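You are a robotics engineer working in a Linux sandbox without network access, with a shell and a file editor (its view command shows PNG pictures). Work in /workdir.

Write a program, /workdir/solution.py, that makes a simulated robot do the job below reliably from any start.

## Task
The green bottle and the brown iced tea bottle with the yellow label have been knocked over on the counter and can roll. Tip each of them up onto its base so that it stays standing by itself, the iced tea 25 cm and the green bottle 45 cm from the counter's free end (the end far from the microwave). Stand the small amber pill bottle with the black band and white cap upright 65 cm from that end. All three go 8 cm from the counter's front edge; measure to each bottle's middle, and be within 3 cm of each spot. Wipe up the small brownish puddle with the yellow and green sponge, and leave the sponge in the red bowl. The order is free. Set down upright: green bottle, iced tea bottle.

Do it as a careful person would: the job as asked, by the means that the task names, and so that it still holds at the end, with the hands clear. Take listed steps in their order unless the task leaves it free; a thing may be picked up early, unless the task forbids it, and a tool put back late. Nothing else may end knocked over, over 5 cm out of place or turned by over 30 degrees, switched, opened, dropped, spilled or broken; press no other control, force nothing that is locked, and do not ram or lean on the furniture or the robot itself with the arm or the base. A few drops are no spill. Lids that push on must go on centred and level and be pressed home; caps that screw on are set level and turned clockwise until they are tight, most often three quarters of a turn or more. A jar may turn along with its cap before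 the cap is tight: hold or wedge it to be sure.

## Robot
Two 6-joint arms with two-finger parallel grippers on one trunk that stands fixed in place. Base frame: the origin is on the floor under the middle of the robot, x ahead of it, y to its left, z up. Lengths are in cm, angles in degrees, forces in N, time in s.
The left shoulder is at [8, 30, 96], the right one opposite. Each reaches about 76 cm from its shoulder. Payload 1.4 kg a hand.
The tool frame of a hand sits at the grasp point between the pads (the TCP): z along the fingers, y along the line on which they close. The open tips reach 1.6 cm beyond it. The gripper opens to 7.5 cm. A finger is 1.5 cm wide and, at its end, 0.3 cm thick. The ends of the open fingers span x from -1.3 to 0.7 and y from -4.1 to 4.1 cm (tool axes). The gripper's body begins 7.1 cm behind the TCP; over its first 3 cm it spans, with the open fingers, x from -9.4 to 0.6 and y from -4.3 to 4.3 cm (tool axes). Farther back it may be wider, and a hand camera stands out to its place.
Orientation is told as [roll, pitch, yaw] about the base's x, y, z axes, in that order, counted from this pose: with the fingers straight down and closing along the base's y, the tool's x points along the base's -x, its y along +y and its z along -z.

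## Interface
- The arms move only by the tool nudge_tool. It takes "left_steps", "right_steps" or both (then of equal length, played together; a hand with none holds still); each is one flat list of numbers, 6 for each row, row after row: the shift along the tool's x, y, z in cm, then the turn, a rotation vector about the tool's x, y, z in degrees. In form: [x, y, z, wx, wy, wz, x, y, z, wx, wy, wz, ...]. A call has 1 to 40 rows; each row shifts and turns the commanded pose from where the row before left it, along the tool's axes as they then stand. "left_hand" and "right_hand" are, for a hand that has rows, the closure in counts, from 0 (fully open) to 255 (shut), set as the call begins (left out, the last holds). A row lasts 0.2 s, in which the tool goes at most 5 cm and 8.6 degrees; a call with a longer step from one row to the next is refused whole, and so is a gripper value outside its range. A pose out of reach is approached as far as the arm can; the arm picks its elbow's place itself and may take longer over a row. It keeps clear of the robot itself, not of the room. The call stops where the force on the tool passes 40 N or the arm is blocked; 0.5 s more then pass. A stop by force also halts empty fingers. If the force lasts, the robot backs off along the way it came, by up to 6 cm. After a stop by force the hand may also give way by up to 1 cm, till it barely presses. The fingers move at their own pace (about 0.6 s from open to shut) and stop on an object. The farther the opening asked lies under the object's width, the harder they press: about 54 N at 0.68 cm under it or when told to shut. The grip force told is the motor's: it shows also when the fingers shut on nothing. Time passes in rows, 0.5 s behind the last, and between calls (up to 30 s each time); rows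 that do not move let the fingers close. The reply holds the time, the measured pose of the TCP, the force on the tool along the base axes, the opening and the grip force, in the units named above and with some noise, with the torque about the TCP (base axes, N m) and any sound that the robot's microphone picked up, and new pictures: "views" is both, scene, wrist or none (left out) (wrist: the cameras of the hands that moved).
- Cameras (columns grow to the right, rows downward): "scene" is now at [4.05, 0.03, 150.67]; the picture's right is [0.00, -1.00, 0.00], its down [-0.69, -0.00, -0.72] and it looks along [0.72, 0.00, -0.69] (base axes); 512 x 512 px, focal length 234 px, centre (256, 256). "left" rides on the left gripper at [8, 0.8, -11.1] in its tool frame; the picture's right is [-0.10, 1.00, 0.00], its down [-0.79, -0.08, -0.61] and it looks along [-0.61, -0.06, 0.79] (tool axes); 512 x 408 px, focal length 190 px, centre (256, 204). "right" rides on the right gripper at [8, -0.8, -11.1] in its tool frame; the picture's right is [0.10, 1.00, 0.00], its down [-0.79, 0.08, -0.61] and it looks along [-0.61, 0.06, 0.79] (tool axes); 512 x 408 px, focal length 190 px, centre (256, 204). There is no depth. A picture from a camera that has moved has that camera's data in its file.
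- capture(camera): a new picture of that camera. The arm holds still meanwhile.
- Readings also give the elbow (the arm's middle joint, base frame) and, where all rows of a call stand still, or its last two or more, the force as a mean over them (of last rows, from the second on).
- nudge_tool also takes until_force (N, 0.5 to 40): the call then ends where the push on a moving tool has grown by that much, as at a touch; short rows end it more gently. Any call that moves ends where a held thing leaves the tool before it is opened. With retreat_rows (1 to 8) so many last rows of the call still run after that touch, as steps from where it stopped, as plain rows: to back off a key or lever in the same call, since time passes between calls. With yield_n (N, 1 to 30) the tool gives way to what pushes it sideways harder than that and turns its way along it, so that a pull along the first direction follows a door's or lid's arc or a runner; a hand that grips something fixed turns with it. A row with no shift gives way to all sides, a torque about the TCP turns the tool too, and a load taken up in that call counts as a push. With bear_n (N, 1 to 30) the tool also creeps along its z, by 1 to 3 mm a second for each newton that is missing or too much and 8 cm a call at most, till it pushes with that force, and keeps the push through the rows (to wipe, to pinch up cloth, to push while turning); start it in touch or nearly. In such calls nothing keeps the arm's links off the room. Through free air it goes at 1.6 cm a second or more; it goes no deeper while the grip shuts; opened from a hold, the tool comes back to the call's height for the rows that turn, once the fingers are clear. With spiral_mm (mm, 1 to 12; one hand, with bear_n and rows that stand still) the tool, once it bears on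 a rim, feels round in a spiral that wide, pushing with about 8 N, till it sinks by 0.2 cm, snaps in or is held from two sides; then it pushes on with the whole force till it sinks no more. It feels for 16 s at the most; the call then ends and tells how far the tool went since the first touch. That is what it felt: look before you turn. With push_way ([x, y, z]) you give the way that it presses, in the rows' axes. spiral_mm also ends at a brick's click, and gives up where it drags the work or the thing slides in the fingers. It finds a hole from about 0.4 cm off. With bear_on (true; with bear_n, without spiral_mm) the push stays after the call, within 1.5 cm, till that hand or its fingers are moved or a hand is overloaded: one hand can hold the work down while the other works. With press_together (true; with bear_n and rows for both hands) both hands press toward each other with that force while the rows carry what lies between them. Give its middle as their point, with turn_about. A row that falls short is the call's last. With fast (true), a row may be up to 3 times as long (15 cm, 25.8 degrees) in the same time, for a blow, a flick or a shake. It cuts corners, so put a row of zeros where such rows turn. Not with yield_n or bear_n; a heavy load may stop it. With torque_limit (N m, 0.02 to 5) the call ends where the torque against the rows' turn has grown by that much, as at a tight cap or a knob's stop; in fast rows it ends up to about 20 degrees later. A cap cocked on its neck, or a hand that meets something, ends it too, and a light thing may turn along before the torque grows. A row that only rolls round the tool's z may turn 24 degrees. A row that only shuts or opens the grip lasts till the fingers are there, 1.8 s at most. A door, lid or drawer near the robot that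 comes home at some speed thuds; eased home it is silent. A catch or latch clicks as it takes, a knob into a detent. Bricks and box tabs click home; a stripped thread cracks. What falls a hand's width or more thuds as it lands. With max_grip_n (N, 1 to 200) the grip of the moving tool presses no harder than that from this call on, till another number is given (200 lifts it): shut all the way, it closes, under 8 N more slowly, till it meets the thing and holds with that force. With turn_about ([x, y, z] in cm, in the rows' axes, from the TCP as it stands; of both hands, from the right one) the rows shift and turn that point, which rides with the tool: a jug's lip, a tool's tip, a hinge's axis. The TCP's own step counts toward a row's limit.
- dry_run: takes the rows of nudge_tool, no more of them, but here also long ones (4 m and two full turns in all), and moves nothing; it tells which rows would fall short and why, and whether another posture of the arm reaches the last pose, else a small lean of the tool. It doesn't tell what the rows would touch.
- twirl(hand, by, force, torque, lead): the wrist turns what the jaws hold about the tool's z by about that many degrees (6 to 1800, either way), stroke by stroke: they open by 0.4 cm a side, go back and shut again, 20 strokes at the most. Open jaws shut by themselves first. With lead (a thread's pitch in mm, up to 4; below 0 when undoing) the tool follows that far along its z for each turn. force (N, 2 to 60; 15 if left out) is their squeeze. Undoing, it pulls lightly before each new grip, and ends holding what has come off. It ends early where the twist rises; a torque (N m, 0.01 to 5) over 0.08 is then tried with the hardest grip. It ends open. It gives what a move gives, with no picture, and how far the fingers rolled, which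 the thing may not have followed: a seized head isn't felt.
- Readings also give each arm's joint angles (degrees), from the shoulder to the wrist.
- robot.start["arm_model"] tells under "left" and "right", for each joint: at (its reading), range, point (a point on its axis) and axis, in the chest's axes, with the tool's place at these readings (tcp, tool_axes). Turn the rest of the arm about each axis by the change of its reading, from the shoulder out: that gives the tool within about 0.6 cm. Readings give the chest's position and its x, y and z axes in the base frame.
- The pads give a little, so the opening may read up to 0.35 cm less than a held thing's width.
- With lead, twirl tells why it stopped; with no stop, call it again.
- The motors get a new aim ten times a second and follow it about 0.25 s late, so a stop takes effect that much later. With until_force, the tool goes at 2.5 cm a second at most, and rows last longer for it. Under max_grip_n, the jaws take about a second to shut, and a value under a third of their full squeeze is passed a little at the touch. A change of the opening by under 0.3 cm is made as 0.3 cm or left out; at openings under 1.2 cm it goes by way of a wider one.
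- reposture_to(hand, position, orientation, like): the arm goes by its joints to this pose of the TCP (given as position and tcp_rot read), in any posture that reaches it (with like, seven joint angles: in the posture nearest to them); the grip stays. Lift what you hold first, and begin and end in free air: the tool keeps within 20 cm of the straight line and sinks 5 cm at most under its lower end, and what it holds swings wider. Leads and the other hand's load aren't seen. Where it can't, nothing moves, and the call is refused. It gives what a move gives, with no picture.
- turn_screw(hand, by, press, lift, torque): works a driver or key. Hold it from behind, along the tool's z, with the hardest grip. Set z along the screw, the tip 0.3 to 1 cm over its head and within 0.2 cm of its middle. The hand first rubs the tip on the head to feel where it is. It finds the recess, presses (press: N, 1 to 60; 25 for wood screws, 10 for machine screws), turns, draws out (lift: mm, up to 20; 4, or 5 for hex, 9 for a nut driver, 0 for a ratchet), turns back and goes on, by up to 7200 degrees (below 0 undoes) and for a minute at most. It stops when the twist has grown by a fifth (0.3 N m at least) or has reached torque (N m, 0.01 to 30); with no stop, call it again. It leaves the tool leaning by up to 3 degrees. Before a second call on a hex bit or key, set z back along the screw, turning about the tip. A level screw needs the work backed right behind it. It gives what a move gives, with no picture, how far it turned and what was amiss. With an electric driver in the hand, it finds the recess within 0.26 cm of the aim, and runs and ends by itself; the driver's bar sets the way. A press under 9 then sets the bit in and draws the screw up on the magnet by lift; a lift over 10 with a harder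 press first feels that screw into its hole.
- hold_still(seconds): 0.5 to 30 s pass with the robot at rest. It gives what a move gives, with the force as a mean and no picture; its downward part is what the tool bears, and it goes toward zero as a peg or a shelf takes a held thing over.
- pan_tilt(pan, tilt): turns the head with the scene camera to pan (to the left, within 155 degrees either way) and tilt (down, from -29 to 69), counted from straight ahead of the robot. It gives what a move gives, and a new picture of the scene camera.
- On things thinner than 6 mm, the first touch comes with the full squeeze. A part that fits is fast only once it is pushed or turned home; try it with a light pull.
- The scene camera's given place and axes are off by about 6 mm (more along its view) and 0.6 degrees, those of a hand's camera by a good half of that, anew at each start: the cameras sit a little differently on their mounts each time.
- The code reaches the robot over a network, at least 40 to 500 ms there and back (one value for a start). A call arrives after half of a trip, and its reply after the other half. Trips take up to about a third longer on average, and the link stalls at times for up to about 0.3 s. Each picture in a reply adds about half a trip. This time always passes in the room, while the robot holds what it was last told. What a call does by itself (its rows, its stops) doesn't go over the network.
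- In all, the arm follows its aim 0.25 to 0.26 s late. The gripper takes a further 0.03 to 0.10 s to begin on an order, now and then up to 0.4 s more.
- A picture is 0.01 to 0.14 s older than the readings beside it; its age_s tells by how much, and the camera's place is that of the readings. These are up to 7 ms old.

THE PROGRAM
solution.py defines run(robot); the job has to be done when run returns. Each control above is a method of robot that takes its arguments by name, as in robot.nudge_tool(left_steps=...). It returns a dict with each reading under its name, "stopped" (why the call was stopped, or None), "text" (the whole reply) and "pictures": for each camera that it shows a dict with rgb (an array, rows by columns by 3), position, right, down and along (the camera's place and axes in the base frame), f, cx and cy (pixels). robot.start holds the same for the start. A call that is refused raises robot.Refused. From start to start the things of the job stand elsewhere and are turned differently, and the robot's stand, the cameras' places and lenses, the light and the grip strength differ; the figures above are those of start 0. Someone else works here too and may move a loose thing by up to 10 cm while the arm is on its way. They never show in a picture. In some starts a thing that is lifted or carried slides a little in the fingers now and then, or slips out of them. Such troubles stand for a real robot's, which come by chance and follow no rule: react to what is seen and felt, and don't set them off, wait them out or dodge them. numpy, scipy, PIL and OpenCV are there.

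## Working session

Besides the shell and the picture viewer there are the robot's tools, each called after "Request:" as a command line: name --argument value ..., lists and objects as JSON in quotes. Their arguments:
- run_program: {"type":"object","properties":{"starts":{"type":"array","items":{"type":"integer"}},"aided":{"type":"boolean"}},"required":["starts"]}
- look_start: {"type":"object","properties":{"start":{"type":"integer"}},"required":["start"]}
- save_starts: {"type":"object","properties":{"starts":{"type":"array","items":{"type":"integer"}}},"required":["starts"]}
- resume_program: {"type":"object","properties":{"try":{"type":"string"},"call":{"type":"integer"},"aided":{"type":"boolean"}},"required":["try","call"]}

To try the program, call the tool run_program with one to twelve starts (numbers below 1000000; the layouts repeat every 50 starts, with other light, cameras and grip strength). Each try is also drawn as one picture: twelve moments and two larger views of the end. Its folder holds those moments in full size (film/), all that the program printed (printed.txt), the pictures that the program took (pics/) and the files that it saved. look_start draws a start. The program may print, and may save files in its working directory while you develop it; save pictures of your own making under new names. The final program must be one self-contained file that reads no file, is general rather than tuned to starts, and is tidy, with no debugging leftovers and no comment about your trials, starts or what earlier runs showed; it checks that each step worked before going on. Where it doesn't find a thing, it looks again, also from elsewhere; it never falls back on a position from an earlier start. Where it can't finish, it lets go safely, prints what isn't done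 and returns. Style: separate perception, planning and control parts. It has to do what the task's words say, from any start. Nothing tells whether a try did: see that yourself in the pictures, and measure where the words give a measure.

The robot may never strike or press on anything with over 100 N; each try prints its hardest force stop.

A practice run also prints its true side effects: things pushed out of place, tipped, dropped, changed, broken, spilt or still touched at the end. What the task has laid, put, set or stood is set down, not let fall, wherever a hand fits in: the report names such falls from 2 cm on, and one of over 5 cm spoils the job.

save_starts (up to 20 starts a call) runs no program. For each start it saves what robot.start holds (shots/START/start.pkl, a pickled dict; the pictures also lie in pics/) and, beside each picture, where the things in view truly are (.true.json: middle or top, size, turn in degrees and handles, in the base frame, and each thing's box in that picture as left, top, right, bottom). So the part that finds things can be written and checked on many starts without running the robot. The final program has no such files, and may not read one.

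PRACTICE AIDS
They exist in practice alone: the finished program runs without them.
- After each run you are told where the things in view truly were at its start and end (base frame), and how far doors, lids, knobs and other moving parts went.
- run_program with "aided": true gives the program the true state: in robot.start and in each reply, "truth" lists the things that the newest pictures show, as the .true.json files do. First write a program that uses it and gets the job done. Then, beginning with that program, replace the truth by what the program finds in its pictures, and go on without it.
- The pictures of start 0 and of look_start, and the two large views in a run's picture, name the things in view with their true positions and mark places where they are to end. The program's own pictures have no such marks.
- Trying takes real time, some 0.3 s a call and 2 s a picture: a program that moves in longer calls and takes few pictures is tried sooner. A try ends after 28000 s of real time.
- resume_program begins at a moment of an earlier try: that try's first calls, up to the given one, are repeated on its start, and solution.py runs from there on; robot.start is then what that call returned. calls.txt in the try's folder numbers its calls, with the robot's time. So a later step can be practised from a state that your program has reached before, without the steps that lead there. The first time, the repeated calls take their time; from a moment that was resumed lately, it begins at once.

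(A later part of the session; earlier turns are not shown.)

```bash
cd /workdir; cat dev/common.py dev/rep.py dev/sub.py dev/t_plan.py dev/t_scene.py dev/mont.py; ls runs/008_start8 runs/008_start8/*/ | head -120; cat runs/008_start8/printed.txt
```

```text
import pickle,json,sys,glob,os,time
for f in sorted(glob.glob('/workdir/parts/*.py')):
    exec(compile(open(f).read(),f,'exec'))
np.set_printoptions(precision=2,suppress=True,linewidth=200)
ARMS={s:Arm(s) for s in SIDES}
def load(s):
    d=pickle.load(open(f'/workdir/shots/{s}/start.pkl','rb')); t={}
    for c in ['left','right','scene']:
        t.update({x['name']:x for x in json.load(open(f'/workdir/shots/{s}/pics/000_{c}.true.json'))['things']})
    o=np.array(t['counter top']['top'][:2])+[-35.5,-67]
    cs=np.array(t['sponge']['corners']); e=max([cs[1]-cs[0],cs[2]-cs[1]],key=lambda v:np.hypot(*v[:2]))
    T={TEA:lying(TEA,np.array(t['iced tea bottle']['centre'][:2])+[-.15,0],183),GREEN:lying(GREEN,np.array(t['green bottle']['centre'][:2])+[-.2,0],181.5),
       PILLS:standing(PILLS,t['pill bottle']['centre']),BOWL:standing(BOWL,t['red bowl']['centre']),SPONGE:standing(SPONGE,t['sponge']['centre'],np.degrees(np.arctan2(e[1],e[0])))}
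    return d,T,Counter(frame(position=[*o,COUNTER_TOP]))
ALL=sorted(int(s) for s in os.listdir('/workdir/shots'))
def true_world(s):
    d,T,C=load(s)
    def cyl(x,y,r,h): return standing(Kind('x',((None,band(0,h,r)),),((0,h,None,r),),0),C.point(x,y))
    g=grid((-6,6),(-6,6),3,0.).reshape(-1,3); g=g[(g[:,0]/4)**2+(g[:,1]/5.5)**2<1]
    return World(None,C,T,[cyl(44,45,4,12),cyl(45,25,4,12),cyl(35,130,6,25)],g+C.point(24.5,90))
def robot_parts(r,sides=SIDES,links=True):
    parts=[]
    for s in sides:
        T=frame(turn('xyz',r[s+'_tcp_rot'])@FINGERS_DOWN,r[s+'_position'])
        g=ARMS[s].hand_spheres(r[s+'_grip_width'])
        parts+=[placed(T,x) for x in (g if links else g[:-1])]
        if links: parts+=ARMS[s].link_spheres(np.delete(r[s+'_joint angles'],2))
    return parts
def draw(view,things,k=1,gain=90):
    im=np.clip(view.rgb*gain,0,255); im[...,2]+=40*(1-view.free); im=np.clip(im,0,255).astype('u1')
    im=cv2.resize(im,None,fx=k,fy=k,interpolation=cv2.INTER_CUBIC)
    for t in things:
        for c,p in t.kind.parts:
            o=(view.outline(transform(t.pose,p))+.5)*k-.5
            cv2.polylines(im,[(np.clip(o,-3000,3000)*16).astype('i4')],True,(255,0,255),1,cv2.LINE_AA,4)
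    return im
def desc(T):
    z=T[:3,2]; return 'az%4.0f th%3.0f'%(bearing(z),np.degrees(np.arccos(-z[2])))
from common import *
def note(*a): print(*a)
def shot(*a): pass
class Fake:
    def __init__(s,start): s.start=start
def open_run(name):
    start,LOG=pickle.load(open(f'/workdir/runs/{name}/log.pkl','rb'))
    return Rig(Fake(start)),[None]+[r for _,_,r in LOG],[None]+[k for _,k,_ in LOG]
def truth(r):
    t=r.get('truth') or []
    if isinstance(t,dict): t=t['things']
    return {x['name']:x for x in t}
def sub(f,*pairs):
    f='/workdir/parts/'+f; s=open(f).read()
    for a,b in zip(pairs[::2],pairs[1::2]):
        assert a in s,(f,a)
        s=s.replace(a,b)
    open(f,'w').write(s)
def cut(f,a,b,new):
    f='/workdir/parts/'+f; s=open(f).read(); i=s.index(a); j=s.index(b,i) if b else len(s)
    open(f,'w').write(s[:i]+new+s[j:])
from common import *
arms=list(ARMS.values())
def gd(g):
    a=g.grip; return '%s %.2f th%3.0f'%(g.arm.side[0],g.score,np.degrees(np.arccos(-g.tool[2,2])))
for s in list(range(50))[int(sys.argv[1])::int(sys.argv[2])]:
    w=true_world(s); out='%2d %s'%(s,w.counter.pose[:2,3].round().astype(int))
    for k in (GREEN,TEA,PILLS):
        t0=time.time(); t=w.things[k]; goal=upright_on_spot(w,k); g=best_grasp(arms,w,t,goal)
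        out+=' | '+('NONE' if g is None else gd(g)); w.things[k]=standing(k,w.counter.spot(k))
    out+=' %.1fs'%(time.time()-t0); t0=time.time()
    t=w.things[SPONGE]; goal=across_puddle(w); g=best_grasp(arms,w,t,goal)
    out+=' | wipe '+('NONE' if g is None else gd(g))+' %.1fs'%(time.time()-t0); t0=time.time()
    if g:
        B=into_bowl(arms,w); out+=' direct %.2f'%B.best(g.arm,w,g.grip)[1]
        S=stopover(arms,w,t,B); P,sc=S.best(g.arm,w,g.grip)
        if not np.isfinite(sc): out+=' no stopover (%d)'%len(S.poses)
        else:
            t=w.things[SPONGE]=Thing(SPONGE,P[0]@g.grip); out+=' stop %.2f %s %.1fs'%(sc,w.counter.local(t.middle)[:2].round(),time.time()-t0); t0=time.time()
            g=best_grasp(arms,w,t,B)
            if g is None: out+=' NONE'
            else:
                P,sc=B.best(g.arm,w,g.grip); e=Thing(SPONGE,P[0]@g.grip); b=w.things[BOWL]
                out+=' | bowl r%.0f %s rel %.2f h %.1f short %.1f pitch %.0f th %.0f %.1fs'%(np.hypot(*(b.middle-g.arm.base)[:2]),gd(g),sc,e.middle[2]-92.5,np.hypot(*(e.middle-b.middle)[:2]),angle_between(e.axis,UP),np.degrees(np.arccos(-P[0][2,2])),time.time()-t0)
    print(out,flush=True)
from common import *
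for s in ALL[int(sys.argv[1])::int(sys.argv[2])]:
    d,T,C=load(s); p=d['pictures']['scene']; t0=time.time()
    v=View(p,camera_pose(p),robot_parts(d)); c=find_counter(v)
    if c is None: print(s,'no counter'); c=C
    out='%4d corner %s yaw %.1f'%(s,c.pose[:2,3]-C.pose[:2,3],np.degrees(c.pose[1,0])); F=[]
    for k in KINDS:
        t,m=find_thing(v,c,k)
        if t is None: out+=' | none'; continue
        e=c.local(t.middle)-C.local(T[k].middle); a=angle_between(t.axis,T[k].axis) if k is not SPONGE else 90-abs(90-angle_between(t.pose[:3,0],T[k].pose[:3,0]))
        out+=' | %s %.2f %5.1f %5.1f %3.0f'%(k.name[:4],m,e[0],e[1],a)
        if m>.4: F.append(t)
    cl=find_clutter(v,c,F); pd=find_puddle(v,c,F+cl)
    print(out,'| cl',len(cl),'pud',None if pd is None else (c.local(pd.mean(0))[:2].round(1).tolist(),len(pd)//9),'%.1fs'%(time.time()-t0),flush=True)
    cv2.imwrite(f'view/s{s}.png',draw(v,F+cl,2)[300:800,:,::-1])
import sys,cv2,numpy as np
out,cols,k=sys.argv[1],int(sys.argv[2]),float(sys.argv[3]); ims=[]
for f in sys.argv[4:]:
    im=cv2.imread(f); im=cv2.resize(im,None,fx=k,fy=k,interpolation=cv2.INTER_AREA if k<1 else cv2.INTER_CUBIC)
    cv2.putText(im,'/'.join(f.split('/')[-2:]),(4,14),0,.45,(0,255,255),1); ims.append(im)
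h,w=max(i.shape[0] for i in ims),max(i.shape[1] for i in ims)
M=np.zeros((h*((len(ims)+cols-1)//cols),w*cols,3),'u1')
for n,i in enumerate(ims): M[n//cols*h:n//cols*h+i.shape[0],n%cols*w:n%cols*w+i.shape[1]]=i
cv2.imwrite(out,M)
runs/008_start8:
calls.txt
calls_full.txt
film
film.png
fit_005_0.png
fit_007_1.png
fit_009_2.png
fit_012_3.png
fit_016_4.png
fit_016_5.png
fit_018_6.png
fit_018_7.png
fit_025_8.png
fit_025_9.png
fit_032_10.png
fit_034_11.png
fit_038_12.png
fit_043_13.png
fit_043_14.png
fit_045_15.png
fit_045_16.png
fit_051_17.png
fit_051_18.png
fit_058_19.png
fit_062_20.png
fit_069_21.png
fit_072_22.png
fit_072_23.png
fit_074_24.png
fit_074_25.png
fit_080_26.png
fit_080_27.png
fit_087_28.png
fit_089_29.png
fit_091_30.png
fit_094_31.png
fit_098_32.png
fit_098_33.png
fit_100_34.png
fit_100_35.png
log.pkl
pics
printed.txt
solution.py

runs/008_start8/film/:
00_0s.png
01_22s.png
02_40s.png
03_61s.png
04_86s.png
05_96s.png
06_115s.png
07_137s.png
08_162s.png
09_196s.png
10_218s.png
11_253s.png

runs/008_start8/pics/:
000_left.json
000_left.png
000_right.json
000_right.png
000_scene.json
000_scene.png
004_scene.json
004_scene.png
007_left.json
007_left.png
007_scene.json
007_scene.png
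009_left.json
009_left.png
009_scene.json
009_scene.png
011_left.json
011_left.png
011_scene.json
011_scene.png
014_left.json
014_left.png
014_scene.json
014_scene.png
019_left.json
019_left.png
019_scene.json
019_scene.png
022_left.json
022_left.png
022_scene.json
022_scene.png
030_left.json
030_left.png
030_scene.json
030_scene.png
037_scene.json
037_scene.png
040_right.json
040_right.png
040_scene.json
040_scene.png
042_right.json
042_right.png
042_scene.json
042_scene.png
047_right.json
047_right.png
047_scene.json
047_scene.png
053_right.json
053_right.png
053_scene.json
053_scene.png
056_right.json
056_right.png
056_scene.json
056_scene.png
063_right.json
[3] survey red bowl 0.83 [43.19 71.87  2.95] [0. 0. 1.]
[3] survey sponge 0.88 [ 5.13 90.05  1.55] [0. 0. 1.]
[3] survey iced tea bottle 0.80 [10.25 26.74  3.3 ] [-1.   -0.03  0.  ]
[3] survey pill bottle 0.82 [24.12 73.78  6.2 ] [0. 0. 1.]
[3] survey green bottle 0.88 [20.69 45.48  2.7 ] [-1.   -0.01  0.  ]
[3] counter [ 27.28 -43.36  92.5 ] puddle 57.44
[3] grasp left 1.99 [49.66  1.85 94.87] [ 0.57  0.01 -0.82]
[5] look left [ 37.6  38.4  45.7  66.8 111.4  32.6] [1.56 3.33]
[5] watch green bottle 0.94 [ 0.24  0.01 -0.  ] 0.74
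[5] grasp left 1.97 [49.93  1.85 94.89] [ 0.64  0.   -0.77]
[7] look left [ 37.3  39.9  44.9  64.3 111.9  29.9] [0.28 0.23]
[7] watch green bottle 0.95 [-0.   -0.   -0.01] 0.14
[7] grasp left 2.22 [49.93  1.85 94.88] [ 0.64 -0.   -0.77]
[9] look left [ 36.8  39.9  45.7  63.5 112.   28.9] [0.04 0.06]
[9] watch green bottle 0.95 [0.03 0.05 0.02] 0.13
[12] look left [ 35.5  39.7  63.3  45.7 111.5  27.9] None
[13] gripped 5.28 [ 0.01  0.   -0.27]
[16] look left [ 35.4  41.4  54.6  53.8 111.   28. ] [0.16 0.28]
[16] inspect [0.98 0.61] [0.54 1.65] [48.91  1.88 97.44] [-1.    0.    0.05]
[16] release 0.94 [35.78  1.31 99.08] [-0.16 -0.73 -0.66]
[18] look left [ 21.4  19.5  96.   55.5  43.  101.7] [1.04 1.25]
[18] inspect [0.98 0.81] [0.31 1.33] [ 35.54   1.86 102.04] [-0.04 -0.05  1.  ]
[18] release 1.00 [35.77  1.15 99.08] [-0.16 -0.75 -0.65]
[24] down [ 0.1  -0.35 -0.07] 5.28
[25] look left [ 21.3  21.6 100.7  46.5  38.4 104.3] [0.16 0.32]
[25] inspect [0.97 0.8 ] [0.14 0.53] [ 35.98   1.34 100.09] [-0.02  0.03  1.  ]
[30] survey red bowl 0.83 [43.18 71.86  2.95] [0. 0. 1.]
[30] survey sponge 0.88 [ 5.12 90.03  1.55] [0. 0. 1.]
[30] survey iced tea bottle 0.80 [10.26 26.73  3.3 ] [-1.   -0.03  0.  ]
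[30] survey pill bottle 0.82 [24.11 73.77  6.2 ] [0. 0. 1.]
[30] survey green bottle 0.85 [ 8.27 44.6   7.65] [0. 0. 1.]
[30] counter [ 27.27 -43.35  92.5 ] puddle 57.56
[30] grasp right 1.70 [ 39.36 -16.72  95.44] [ 0.42  0.01 -0.91]
[32] look right [23.5  5.3 87.5 63.4 99.4 19.8] [1.09 3.07]
[32] watch iced tea bottle 0.80 [ 0.3   0.09 -0.26] 0.40
[32] grasp right 1.60 [ 39.66 -16.62  95.17] [ 0.42  0.02 -0.91]
[34] look right [23.3  7.6 85.7 63.8 99.3 16.7] [0.12 0.19]
[34] watch iced tea bottle 0.89 [-0.03 -0.03 -0.14] 0.14
[38] look right [ 22.1   9.1 101.5  46.2  98.4  15.3] [0.13 0.26]
[39] gripped 6.33 [0.   0.05 0.05]
[43] look right [22.   8.8 95.1 53.1 97.9 15.2] [0.14 0.36]
[43] inspect [0.62 0.68] [0.51 1.74] [ 38.06 -16.75  98.41] [-1.   -0.05 -0.02]
[43] release 0.42 [ 35.88 -17.96 101.4 ] [ 0.29  0.87 -0.4 ]
[45] look right [-10.4  -4.6 127.7  40.6  27.8 105.4] [0.81 2.25]
[45] inspect [0.34 0.61] [0.65 2.62] [ 35.77 -18.14 105.04] [-0.    0.03  1.  ]
[45] release 0.50 [ 35.83 -18.17 101.16] [ 0.28  0.86 -0.44]
[50] down [0.16 0.18 0.38] 6.33
[51] look right [-11.   -0.5 129.9  37.   24.9 102. ] [0.33 0.52]
[51] inspect [0.3 0.7] [0.06 0.31] [ 35.67 -18.58 103.11] [-0.02 -0.02  1.  ]
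[56] survey red bowl 0.84 [43.19 71.88  2.95] [0. 0. 1.]
[56] survey sponge 0.88 [ 5.13 90.06  1.55] [0. 0. 1.]
[56] survey iced tea bottle 0.83 [ 8.38 24.14 10.3 ] [0. 0. 1.]
[56] survey pill bottle 0.82 [24.13 73.79  6.2 ] [0. 0. 1.]
[56] survey green bottle 0.87 [ 8.28 44.61  7.65] [0. 0. 1.]
[56] counter [ 27.28 -43.38  92.5 ] puddle 56.89
[56] grasp left 1.88 [ 52.65  30.31 101.3 ] [ 0.66  0.56 -0.5 ]
[58] look left [ 16.6   9.4  88.1  42.7 135.3  36.9] [0.99 1.23]
[58] watch pill bottle 0.44 [-0.36 -0.09  0.31] 0.00
[58] grasp left 2.13 [ 52.29  30.22 101.61] [ 0.66  0.56 -0.5 ]
[62] look left [ 19.1   9.2  87.2  45.6 137.5  39.6] [0.17 0.12]
[62] watch pill bottle 0.46 [-0.17 -0.22  0.22] 0.00
[69] look left [ 11.2  16.6  92.   29.2 133.6  33.2] [0.16 0.74]
[70] gripped 5.11 [-0.03  0.2  -0.21]
[72] look left [ 11.1  16.6  86.1  35.7 133.6  32.7] [0.08 0.38]
[72] inspect [0.59 0.49] [0.21 6.86] [ 51.09  29.5  101.72] [-0.08 -0.07  0.99]
[72] release 0.47 [ 37.19  22.22 100.9 ] [ 0.67  0.44 -0.59]
[74] look left [ 30.3  -5.3 105.2  52.6 135.7  48.9] [0.44 0.63]
[74] inspect [0.56 0.04] [0.1 1.2] [ 36.32  21.   102.01] [-0.02 -0.    1.  ]
[74] release 0.37 [ 37.38  22.28 100.81] [ 0.66  0.44 -0.6 ]
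[79] down [0.07 0.12 0.94] 5.11
[80] look left [ 29.1  -6.4 111.7  46.3 135.   47.9] [0.16 0.23]
[80] inspect [0.64 0.19] [0.11 1.21] [36.31 21.49 99.61] [-0.    0.02  1.  ]
[85] survey red bowl 0.84 [43.15 71.88  2.95] [0. 0. 1.]
[85] survey sponge 0.88 [ 5.12 90.06  1.55] [0. 0. 1.]
[85] survey iced tea bottle 0.83 [ 8.37 24.14 10.3 ] [0. 0. 1.]
[85] survey pill bottle 0.80 [ 8.65 64.93  6.2 ] [0. 0. 1.]
[85] survey green bottle 0.87 [ 8.28 44.61  7.65] [0. 0. 1.]
[85] counter [ 27.29 -43.38  92.5 ] puddle 57.33
[85] grasp left 2.07 [33.61 46.6  94.7 ] [ 0.57  0.31 -0.77]
[87] look left [-34.7 -14.  112.4  44.2  86.8  -6.5] [2.59 1.38]
[87] watch sponge 0.94 [-0.61 -0.21  0.42] 0.00
[87] grasp left 2.32 [33.   46.39 95.12] [ 0.57  0.31 -0.77]
[89] look left [-29.9 -16.6 115.6  44.1  88.2  -2.6] [0.04 0.38]
[89] watch sponge 0.94 [-0.08 -0.04  0.07] 0.00
[89] grasp left 2.32 [32.93 46.34 95.19] [ 0.57  0.31 -0.77]
[91] look left [-29.7 -17.5 115.7  44.4  88.4  -2.2] [0.02 0.12]
[91] watch sponge 0.94 [ 0.   -0.01  0.04] 0.00
[94] look left [-29.4 -12.3 128.7  26.9  89.   -1.5] None
[95] gripped 3.95 [ 0.17  0.14 -0.09]
[98] look left [-29.4 -13.3 122.5  33.4  88.9  -1.5] [0.19 0.18]
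[98] inspect [0.76 0.78] [1.19 4.46] [33.51 46.63 96.42] [0.06 0.05 1.  ]
[98] wipe 1.10 [[46.67 42.35 95.69]
 [58.68 42.35 95.69]
 [59.02 44.11 95.69]
 [46.67 44.11 95.69]
 [46.67 45.86 95.69]
 [59.02 45.86 95.69]
 [59.02 47.61 95.69]
 [46.69 47.61 95.69]]
[100] look left [-18.9   5.8 104.6  29.2  76.6 -15.2] [0.84 0.21]
[100] inspect [0.74 0.74] [0.12 1.67] [46.16 41.88 97.55] [-0.02  0.    1.  ]
[105] down [ 0.73  0.11 -1.03] 3.67
[106] wiped [ 2.89  0.73 -0.58] 3.67
Traceback (most recent call last):
  File "solution.py", line 1343, in run
    _run(_Spy(robot))
    ~~~~^^^^^^^^^^^^^
  File "solution.py", line 1311, in run
    Job(robot).run()
    ~~~~~~~~~~~~~~^^
  File "solution.py", line 1305, in run
    load = self.wipe(hand, load)
  File "solution.py", line 1293, in wipe
    hand.settle(shifted(hand.pose, LIFT * UP), 0.7)
    ~~~~~~~~~~~^^^^^^^^^^^^^^^^^^^^^^^^^^^^^^^^^^^^
  File "solution.py", line 1109, in settle
    raise Trouble(f"the {self.side} hand did not arrive")
<run_path>.Trouble: the left hand did not arrive
```

```bash
cd /workdir; cut -c1-330 runs/008_start8/calls_full.txt; cat shots/8/pics/*scene*.true.json | head -c 3000; ls shots/8 shots/8/pics
```

```text
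[1] nudge_tool {'left_steps': 20} t=4.6 p=[11.12, 58.63, 119.54] F=[2.4, -0.2, -1.8] w=7.49 g=0.0 stop=None | ''
[2] nudge_tool {'right_steps': 19} t=9.0 p=[10.91, -58.57, 119.58] F=[1.1, 0.1, 0.5] w=7.49 g=0.1 stop=None | ''
[3] pan_tilt {'pan': 0.0, 'tilt': 45.0} t=10.2 p=[10.91, -58.57, 119.58] F=[0.4, -1.0, 0.3] w=7.49 g=0.1 stop=None | ''
[4] nudge_tool {'left_steps': 37} t=21.5 p=[48.36, 2.28, 102.64] F=[-4.4, 5.4, -2.7] w=7.49 g=0.1 stop=None | ''
[5] nudge_tool {'left_steps': 1, 'views': 'both'} t=22.3 p=[48.34, 2.26, 102.65] F=[-3.8, 4.6, -3.6] w=7.49 g=0.0 stop=None | ''
[6] nudge_tool {'left_steps': 1} t=24.5 p=[49.59, 1.98, 102.22] F=[-1.2, 0.9, 1.2] w=7.49 g=0.1 stop=None | ''
[7] nudge_tool {'left_steps': 1, 'views': 'both'} t=25.3 p=[49.6, 1.98, 102.22] F=[-1.1, 1.6, 0.9] w=7.49 g=0.1 stop=None | ''
[8] nudge_tool {'left_steps': 1} t=27.4 p=[49.97, 2.46, 101.96] F=[2.4, -2.8, 3.0] w=7.49 g=0.0 stop=None | ''
[9] nudge_tool {'left_steps': 1, 'views': 'both'} t=28.2 p=[49.97, 2.46, 101.94] F=[1.3, -1.9, 1.5] w=7.49 g=0.1 stop=None | ''
[10] nudge_tool {'left_steps': 9} t=31.8 p=[51.66, 2.69, 94.83] F=[2.3, -3.1, 1.9] w=7.49 g=0.0 stop=None | ''
[11] nudge_tool {'left_steps': 1} t=32.8 p=[51.61, 2.6, 94.47] F=[-1.3, -0.2, 1.0] w=7.49 g=0.1 stop=None | ''
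[12] nudge_tool {'left_steps': 1, 'views': 'both'} t=33.6 p=[51.61, 2.61, 94.47] F=[-1.2, 0.0, 1.3] w=7.49 g=0.1 stop=None | ''
[13] nudge_tool {'left_steps': 5, 'max_grip_n': 40, 'left_hand': 255} t=36.6 p=[51.6, 2.57, 94.27] F=[-2.8, 0.9, -0.3] w=5.28 g=41.7 stop=None | ''
[14] nudge_tool {'left_steps': 5} t=38.2 p=[50.98, 2.98, 95.66] F=[-6.4, 3.6, -5.6] w=5.28 g=40.9 stop=None | ''
[15] nudge_tool {'left_steps': 4} t=39.6 p=[51.54, 2.57, 96.84] F=[-3.7, 3.3, -4.4] w=5.28 g=41.1 stop=None | ''
[16] nudge_tool {'left_steps': 1, 'views': 'both'} t=40.4 p=[51.54, 2.57, 96.86] F=[-2.8, 2.5, -4.7] w=5.28 g=41.0 stop=None | ''
[17] nudge_tool {'left_steps': 34} t=49.2 p=[36.68, 1.78, 100.51] F=[3.1, -1.6, -2.2] w=5.28 g=41.2 stop=None | ''
[18] nudge_tool {'left_steps': 1, 'views': 'both'} t=50.1 p=[36.68, 1.78, 100.51] F=[4.0, -1.9, -1.5] w=5.28 g=41.1 stop=None | ''
[19] nudge_tool {'left_steps': 4} t=52.8 p=[36.8, 1.54, 101.31] F=[-1.1, 0.3, -4.0] w=5.28 g=41.1 stop=None | ''
[20] nudge_tool {'left_steps': 1} t=53.6 p=[36.92, 1.44, 101.5] F=[0.5, -0.9, -3.8] w=5.28 g=40.8 stop=None | ''
[21] nudge_tool {'left_steps': 4} t=55.0 p=[37.16, 1.22, 100.85] F=[-0.9, 1.0, -1.1] w=5.28 g=41.0 stop=None | ''
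[22] nudge_tool {'left_steps': 4} t=56.4 p=[37.09, 1.25, 99.44] F=[-0.3, 0.4, -0.8] w=5.28 g=41.6 stop=None | ''
[23] nudge_tool {'left_steps': 6, 'bear_n': 4, 'push_way': [-0.763944018615892, 0.0011288267892769705, 0.6452815371379235]} t=58.2 p=[37.11, 1.13, 98.61] F=[0.7, 1.1, 2.4] w=5.28 g=40.9 stop=None | ''
[24] nudge_tool {'left_steps': 6, 'bear_n': 4, 'push_way': [-0.7705699492139406, 0.006746437773309919, 0.6373197305480162]} t=60.0 p=[37.09, 1.01, 98.61] F=[0.6, 2.0, 2.6] w=5.28 g=41.0 stop=None | ''
[25] nudge_tool {'left_steps': 1, 'views': 'both'} t=60.8 p=[37.09, 1.01, 98.61] F=[1.4, 1.1, 2.3] w=5.28 g=41.4 stop=None | ''
[26] nudge_tool {'left_steps': 5, 'max_grip_n': 200, 'left_hand': 0} t=64.0 p=[37.12, 1.03, 98.39] F=[0.2, -0.1, 1.9] w=7.49 g=0.0 stop=None | ''
[27] nudge_tool {'left_steps': 10} t=66.6 p=[38.15, 6.86, 104.21] F=[-1.3, -0.9, -1.8] w=7.49 g=0.1 stop=None | ''
[28] nudge_tool {'left_steps': 31} t=73.4 p=[11.0, 58.84, 118.95] F=[2.1, 0.3, 2.7] w=7.49 g=0.1 stop=None | ''
[29] nudge_tool {'left_steps': 5, 'max_grip_n': 200, 'left_hand': 0} t=75.0 p=[10.96, 58.85, 118.96] F=[1.1, 1.2, 2.2] w=7.49 g=0.1 stop=None | ''
[30] pan_tilt {'pan': 0.0, 'tilt': 45.0} t=76.1 p=[10.87, -58.55, 119.68] F=[0.7, -0.5, 0.5] w=7.49 g=0.0 stop=None | ''
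[31] nudge_tool {'right_steps': 27} t=85.8 p=[38.72, -17.11, 103.46] F=[0.5, -1.8, 0.2] w=7.49 g=0.1 stop=None | ''
[32] nudge_tool {'right_steps': 1, 'views': 'both'} t=86.6 p=[38.72, -17.11, 103.46] F=[-1.9, -2.4, -1.9] w=7.49 g=0.0 stop=None | ''
[33] nudge_tool {'right_steps': 4} t=89.3 p=[39.41, -17.16, 102.97] F=[-5.1, -1.0, -4.0] w=7.49 g=0.1 stop=None | ''
[34] nudge_tool {'right_steps': 1, 'views': 'both'} t=90.1 p=[39.38, -17.16, 102.99] F=[-3.4, -2.0, -2.5] w=7.49 g=0.1 stop=None | ''
[35] nudge_tool {'right_steps': 1} t=92.1 p=[39.58, -17.27, 103.07] F=[1.2, 1.6, 1.5] w=7.49 g=0.1 stop=None | ''
[36] nudge_tool {'right_steps': 9} t=94.5 p=[40.61, -17.42, 95.65] F=[-0.9, -0.1, 1.5] w=7.49 g=0.0 stop=None | ''
[37] nudge_tool {'right_steps': 1} t=95.3 p=[40.59, -17.36, 95.26] F=[-0.9, 0.4, 1.0] w=7.49 g=0.0 stop=None | ''
[38] nudge_tool {'right_steps': 1, 'views': 'both'} t=96.1 p=[40.59, -17.36, 95.26] F=[0.1, 0.4, 2.5] w=7.49 g=0.1 stop=None | ''
[39] nudge_tool {'right_steps': 5, 'max_grip_n': 45, 'right_hand': 255} t=98.8 p=[40.57, -17.32, 95.26] F=[-0.2, 1.4, 1.2] w=6.33 g=45.8 stop=None | ''
[40] nudge_tool {'right_steps': 5} t=100.4 p=[39.53, -17.74, 96.43] F=[-4.6, -0.5, -8.4] w=6.33 g=45.4 stop=None | ''
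[41] nudge_tool {'right_steps': 4} t=101.9 p=[40.38, -17.36, 97.53] F=[5.3, 3.2, -5.5] w=6.33 g=46.2 stop=None | ''
[42] nudge_tool {'right_steps': 1} t=102.7 p=[40.48, -17.28, 98.21] F=[5.2, 2.5, -3.1] w=6.33 g=45.7 stop=None | ''
[43] nudge_tool {'right_steps': 1, 'views': 'both'} t=103.5 p=[40.48, -17.29, 98.2] F=[2.4, 0.7, -5.2] w=6.33 g=45.4 stop=None | ''
[44] nudge_tool {'right_steps': 40} t=113.8 p=[36.59, -18.64, 103.3] F=[0.3, 1.9, -4.8] w=6.33 g=45.6 stop=None | ''
[45] nudge_tool {'right_steps': 1, 'views': 'both'} t=114.6 p=[36.58, -18.63, 103.33] F=[1.7, -1.0, -3.8] w=6.33 g=45.9 stop=None | ''
[46] nudge_tool {'right_steps': 1} t=116.8 p=[36.01, -18.88, 103.88] F=[-2.9, 3.0, -7.1] w=6.33 g=45.5 stop=None | ''
[47] nudge_tool {'right_steps': 1} t=117.8 p=[36.47, -18.94, 104.18] F=[-5.4, 4.9, -6.5] w=6.33 g=45.8 stop=None | ''
[48] nudge_tool {'right_steps': 4} t=119.2 p=[36.67, -18.83, 102.32] F=[0.5, -0.8, -3.9] w=6.33 g=46.0 stop=None | ''
[49] nudge_tool {'right_steps': 1} t=120.0 p=[36.32, -18.77, 101.73] F=[0.3, 0.2, -5.0] w=6.33 g=45.7 stop=None | ''
[50] nudge_tool {'right_steps': 6, 'bear_n': 4, 'push_way': [-0.8998686725947377, 0.011801744081436968, 0.43600125105235726]} t=121.8 p=[36.56, -18.73, 101.48] F=[-1.3, -2.3, 0.1] w=6.33 g=45.7 stop=None | ''
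[51] nudge_tool {'right_steps': 1, 'views': 'both'} t=122.6 p=[36.56, -18.73, 101.48] F=[-1.0, -2.2, -1.0] w=6.33 g=45.1 stop=None | ''
[52] nudge_tool {'right_steps': 5, 'max_grip_n': 200, 'right_hand': 0} t=125.5 p=[36.57, -18.58, 102.48] F=[0.5, -1.1, -1.0] w=7.49 g=0.0 stop=None | ''
[53] nudge_tool {'right_steps': 10} t=128.1 p=[34.17, -25.17, 107.53] F=[-1.7, 3.9, -1.2] w=7.49 g=0.1 stop=None | ''
[54] nudge_tool {'right_steps': 27} t=134.2 p=[11.33, -58.76, 119.72] F=[0.0, -1.6, 1.8] w=7.49 g=0.1 stop=None | ''
[55] nudge_tool {'right_steps': 5, 'max_grip_n': 200, 'right_hand': 0} t=136.0 p=[11.29, -58.69, 119.81] F=[0.4, -1.2, -0.2] w=7.49 g=0.0 stop=None | ''
[56] pan_tilt {'pan': 0.0, 'tilt': 45.0} t=137.1 p=[11.29, -58.69, 119.82] F=[0.3, -0.8, 0.0] w=7.49 g=0.0 stop=None | ''
[57] nudge_tool {'left_steps': 26} t=147.6 p=[49.19, 27.55, 106.42] F=[-1.6, 2.0, -0.2] w=7.49 g=0.1 stop=None | ''
[58] nudge_tool {'left_steps': 1, 'views': 'both'} t=148.4 p=[49.19, 27.54, 106.42] F=[-1.0, 1.3, -0.5] w=7.49 g=0.0 stop=None | ''
[59] nudge_tool {'left_steps': 4} t=150.9 p=[48.6, 26.18, 106.41] F=[-1.0, 1.2, -2.5] w=7.49 g=0.1 stop=None | ''
[60] nudge_tool {'left_steps': 1} t=151.8 p=[48.39, 26.28, 106.45] F=[-3.6, 2.7, -3.1] w=7.49 g=0.0 stop=None | ''
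[61] nudge_tool {'left_steps': 1} t=152.7 p=[48.44, 26.28, 106.91] F=[-1.5, 1.4, -2.1] w=7.49 g=0.1 stop=None | ''
[62] nudge_tool {'left_steps': 1, 'views': 'both'} t=153.4 p=[48.44, 26.28, 106.92] F=[0.0, 1.8, -2.0] w=7.49 g=0.1 stop=None | ''
[63] nudge_tool {'left_steps': 1} t=155.1 p=[48.18, 26.14, 107.87] F=[-3.9, 3.5, -2.7] w=7.49 g=0.0 stop=None | ''
[64] nudge_tool {'left_steps': 1} t=155.9 p=[48.3, 26.06, 107.17] F=[-5.2, 3.6, -3.2] w=7.49 g=0.0 stop=None | ''
[65] nudge_tool {'left_steps': 10} t=158.5 p=[53.07, 30.18, 101.63] F=[-1.2, -0.9, 1.4] w=7.49 g=0.1 stop=None | ''
[66] nudge_tool {'left_steps': 1} t=159.4 p=[53.16, 30.53, 101.06] F=[-1.4, 0.0, 0.0] w=7.49 g=0.1 stop=None | ''
[67] nudge_tool {'left_steps': 1} t=160.2 p=[53.15, 30.62, 101.07] F=[-1.3, 0.2, -0.7] w=7.49 g=0.1 stop=None | ''
[68] nudge_tool {'left_steps': 1} t=161.0 p=[53.14, 30.57, 101.12] F=[-0.1, 0.0, -1.1] w=7.49 g=0.1 stop=None | ''
[69] nudge_tool {'left_steps': 1, 'views': 'both'} t=161.8 p=[53.14, 30.57, 101.12] F=[0.3, 0.0, -0.3] w=7.49 g=0.0 stop=None | ''
[70] nudge_tool {'left_steps': 5, 'max_grip_n': 30, 'left_hand': 255} t=165.0 p=[53.15, 30.66, 101.05] F=[0.3, -0.1, 1.0] w=5.11 g=29.0 stop=None | ''
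[71] nudge_tool {'left_steps': 5} t=166.6 p=[52.98, 30.65, 103.52] F=[-3.6, 0.8, -3.3] w=5.11 g=28.4 stop=None | ''
[72] nudge_tool {'left_steps': 1, 'views': 'both'} t=167.4 p=[52.98, 30.66, 103.52] F=[-0.9, 0.5, -1.4] w=5.11 g=28.7 stop=None | ''
[73] nudge_tool {'left_steps': 14} t=172.4 p=[38.53, 22.11, 103.64] F=[3.6, -4.4, 1.8] w=5.11 g=28.7 stop=None | ''
[74] nudge_tool {'left_steps': 1, 'views': 'both'} t=173.2 p=[38.51, 22.11, 103.69] F=[1.9, -1.7, 1.3] w=5.11 g=28.8 stop=None | ''
[75] nudge_tool {'left_steps': 1} t=175.7 p=[38.23, 22.58, 103.43] F=[-1.0, 0.9, -1.2] w=5.11 g=28.3 stop=None | ''
[76] nudge_tool {'left_steps': 4} t=177.1 p=[38.5, 22.65, 101.32] F=[1.0, -2.5, 2.1] w=5.11 g=28.9 stop=None | ''
[77] nudge_tool {'left_steps': 1} t=177.9 p=[38.47, 22.7, 101.31] F=[1.0, -3.1, 3.4] w=5.11 g=28.4 stop=None | ''
[78] nudge_tool {'left_steps': 1} t=178.7 p=[38.47, 22.7, 101.3] F=[0.9, -1.1, 4.2] w=5.11 g=29.1 stop=None | ''
[79] nudge_tool {'left_steps': 6, 'bear_n': 4, 'push_way': [0.8012580542779372, -0.012337517000596068, 0.5981917051656551]} t=180.5 p=[38.44, 22.77, 101.28] F=[0.2, -3.0, 7.2] w=5.11 g=28.9 stop=None | ''
[80] nudge_tool {'left_steps': 1, 'views': 'both'} t=181.3 p=[38.45, 22.77, 101.28] F=[0.5, -0.9, 6.2] w=5.11 g=29.0 stop=None | ''
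[81] nudge_tool {'left_steps': 5, 'max_grip_n': 200, 'left_hand': 0} t=184.5 p=[38.3, 22.75, 100.76] F=[0.6, -0.6, 3.6] w=7.49 g=0.1 stop=None | ''
[82] nudge_tool {'left_steps': 10} t=187.1 p=[33.06, 19.3, 106.53] F=[-1.6, 3.0, -2.3] w=7.49 g=0.0 stop=None | ''
[83] nudge_tool {'left_steps': 24} t=193.0 p=[11.18, 58.43, 119.59] F=[1.6, -1.7, -4.3] w=7.49 g=0.1 stop=None | ''
[84] nudge_tool {'left_steps': 5, 'max_grip_n': 200, 'left_hand': 0} t=194.6 p=[11.18, 58.44, 119.6] F=[0.5, -0.7, -0.2] w=7.49 g=0.1 stop=None | ''
[85] pan_tilt {'pan': 0.0, 'tilt': 45.0} t=195.7 p=[11.27, -58.74, 120.04] F=[-0.1, 0.2, 0.1] w=7.49 g=0.1 stop=None | ''
[86] nudge_tool {'left_steps': 15} t=204.5 p=[32.41, 47.81, 102.25] F=[0.0, 0.8, 2.3] w=7.49 g=0.0 stop=None | ''
[87] nudge_tool {'left_steps': 1, 'views': 'both'} t=205.3 p=[32.4, 47.8, 102.23] F=[0.0, 1.2, 1.7] w=7.49 g=0.0 stop=None | ''
[88] nudge_tool {'left_steps': 4} t=208.6 p=[32.6, 44.9, 101.5] F=[0.2, 1.0, 0.8] w=7.49 g=0.0 stop=None | ''
[89] nudge_tool {'left_steps': 1, 'views': 'both'} t=209.3 p=[32.6, 44.9, 101.51] F=[0.0, 1.7, 1.0] w=7.49 g=0.1 stop=None | ''
[90] nudge_tool {'left_steps': 1} t=211.8 p=[32.43, 44.74, 101.88] F=[1.3, 1.3, 0.9] w=7.49 g=0.2 stop=None | ''
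[91] nudge_tool {'left_steps': 1, 'views': 'both'} t=212.6 p=[32.43, 44.74, 101.88] F=[0.7, 0.4, -0.1] w=7.49 g=0.1 stop=None | ''
[92] nudge_tool {'left_steps': 9} t=216.2 p=[33.77, 45.44, 94.96] F=[-0.4, 0.6, 2.5] w=7.49 g=0.0 stop=None | ''
[93] nudge_tool {'left_steps': 1} t=217.0 p=[33.79, 45.47, 94.38] F=[0.6, 0.6, 1.2] w=7.49 g=0.1 stop=None | ''
[94] nudge_tool {'left_steps': 1, 'views': 'both'} t=217.8 p=[33.79, 45.47, 94.38] F=[-0.4, -1.1, 1.5] w=7.49 g=0.1 stop=None | ''
[95] nudge_tool {'left_steps': 5, 'max_grip_n': 12, 'left_hand': 255} t=222.8 p=[34.04, 45.62, 94.44] F=[-1.3, -1.6, 1.5] w=3.95 g=7.6 stop=None | ''
[96] nudge_tool {'left_steps': 5} t=224.4 p=[33.85, 45.49, 96.67] F=[-1.6, -1.3, -3.4] w=3.64 g=7.2 stop=None | ''
[97] nudge_tool {'left_steps': 1} t=225.2 p=[34.08, 45.59, 97.49] F=[-0.8, -1.0, -3.6] w=3.64 g=7.3 stop=None | ''
[98] nudge_tool {'left_steps': 1, 'views': 'both'} t=226.0 p=[34.09, 45.59, 97.49] F=[0.0, 0.0, -3.1] w=3.64 g=7.2 stop=None | ''
[99] nudge_tool {'left_steps': 12} t=230.3 p=[46.57, 40.99, 98.46] F=[-3.1, -1.4, -1.7] w=3.64 g=8.1 stop=None | ''
[100] nudge_tool {'left_steps': 1, 'views': 'both'} t=231.1 p=[46.58, 40.99, 98.47] F=[-4.4, -0.5, -1.1] w=3.64 g=7.6 stop=None | ''
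[101] nudge_tool {'left_steps': 5} t=233.9 p=[48.09, 41.54, 96.41] F=[-0.5, 0.1, 2.0] w=3.64 g=7.0 stop=None | ''
[102] nudge_tool {'left_steps': 1} t=234.7 p=[47.7, 41.53, 95.6] F=[0.2, -0.9, 1.2] w=3.64 g=7.0 stop=None | ''
[103] nudge_tool {'left_steps': 6, 'bear_n': 5, 'push_way': [0.7004387367009007, -0.017997152293285926, 0.7134855840436994]} t=236.5 p=[47.96, 41.61, 94.61] F=[1.6, -0.7, 3.6] w=3.64 g=8.0 stop=None | ''
[104] nudge_tool {'left_steps': 6, 'bear_n': 5, 'push_way': [0.7164792702991222, -0.024869119926927204, 0.6971649604689676]} t=238.3 p=[48.19, 41.63, 94.27] F=[0.4, -1.1, 4.5] w=3.64 g=8.3 stop=None | ''
[105] nudge_tool {'left_steps': 6, 'bear_n': 5, 'push_way': [0.7273522768990487, -0.02799880066800416, 0.6856928849353213]} t=240.1 p=[48.35, 41.68, 94.07] F=[-2.0, 0.2, 6.6] w=3.67 g=8.5 stop=None | ''
[106] nudge_tool {'left_steps': 38, 'bear_n': 5, 'push_way': [0.7367689118847254, -0.028764161353833733, 0.6755325258651932]} t=248.3 p=[50.59, 47.55, 93.58] F=[6.3, 0.3, 6.3] w=3.67 g=8.5 stop=None | ''
[107] nudge_tool {'left_steps': 5} t=250.0 p=[49.3, 47.26, 94.09] F=[-0.5, -0.9, 1.0] w=3.67 g=9.1 stop=None | ''
[108] nudge_tool {'left_steps': 5} t=251.6 p=[49.31, 47.37, 94.66] F=[3.9, 1.4, 1.0] w=3.64 g=7.6 stop=None | ''
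[109] nudge_tool {'left_steps': 4} t=252.9 p=[49.57, 47.31, 95.16] F=[1.6, 1.1, -0.7] w=3.64 g=7.9 stop=None | ''
{"time_s": 0.0, "things": [{"name": "pill bottle", "centre": [52.5, 30.0, 98.6], "size": [4.7, 4.7, 12.1], "yaw": 0.0, "tilt": 0, "foot_top_z": [92.5, 104.6], "box": [146, 244, 174, 278]}, {"name": "counter top", "top": [63.5, 22.0, 92.5], "size": [67.0, 130.0], "yaw": 0.0}, {"name": "green bottle", "centre": [49.7, 1.6, 95.2], "size": [5.4, 5.4, 14.9], "yaw": -88.0, "tilt": 90, "foot_top_z": [92.2, 98.2], "box": [252, 255, 273, 297]}, {"name": "iced tea bottle", "centre": [39.2, -17.1, 95.8], "size": [6.6, 6.6, 20.3], "yaw": -87.0, "tilt": 90, "foot_top_z": [91.7, 99.9], "box": [319, 277, 356, 353]}, {"name": "sponge", "centre": [33.4, 46.1, 94.1], "corners": [[35.8, 50.9, 94.2], [28.0, 46.5, 95.4], [31.0, 41.3, 92.8], [38.8, 45.7, 92.8]], "top_z": 95.7, "box": [53, 305, 91, 347]}, {"name": "red bowl", "centre": [72.1, 28.3, 95.5], "size": [14.1, 13.7, 5.9], "yaw": 51.0, "tilt": 0, "foot_top_z": [92.5, 98.4], "box": [163, 204, 207, 236]}, {"name": "pill bottle cap", "centre": [52.5, 30.0, 104.4], "size": [5.4, 5.4, 1.1], "yaw": 0.0, "tilt": 0, "foot_top_z": [103.8, 104.9], "box": [144, 233, 166, 250]}, {"name": "lid", "centre": [29.5, -17.6, 95.8], "size": [4.1, 4.1, 1.5], "yaw": -87.0, "tilt": 90, "foot_top_z": [93.3, 98.3], "box": [337, 349, 358, 364]}, {"name": "green bottle cap", "centre": [42.6, 1.6, 95.2], "size": [3.0, 3.0, 1.5], "yaw": -88.0, "tilt": 90, "foot_top_z": [93.5, 96.9], "box": [255, 295, 267, 307]}, {"name": "second counter drawer", "centre": [50.3, 48.0, 77.3], "handles": [[27.7, 48.0, 79.6]], "moves": "slides", "axis": [-1.0, 0.0, 0.0], "now": 0.0, "shut_open": [0.0, 40.0], "box": [0, 347, 197, 379]}]}shots/8:
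pics
start.pkl

shots/8/pics:
000_left.json
000_left.png
000_left.true.json
000_right.json
000_right.png
000_right.true.json
000_scene.json
000_scene.png
000_scene.true.json
```

View /workdir/start0/pics/000_scene.png

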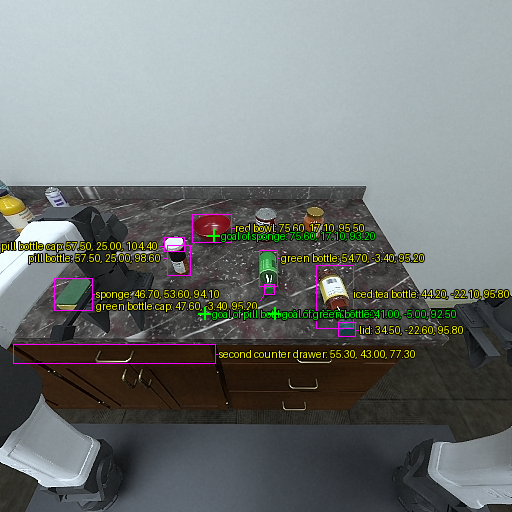

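```bash
cd /workdir; R=runs/008_start8; python3 dev/mont.py view/m.png 3 1 $R/pics/004_scene.png $R/fit_058_19.png $R/fit_072_23.png $R/fit_074_25.png $R/fit_045_16.png $R/fit_098_33.png
```

```text
(no output)
```

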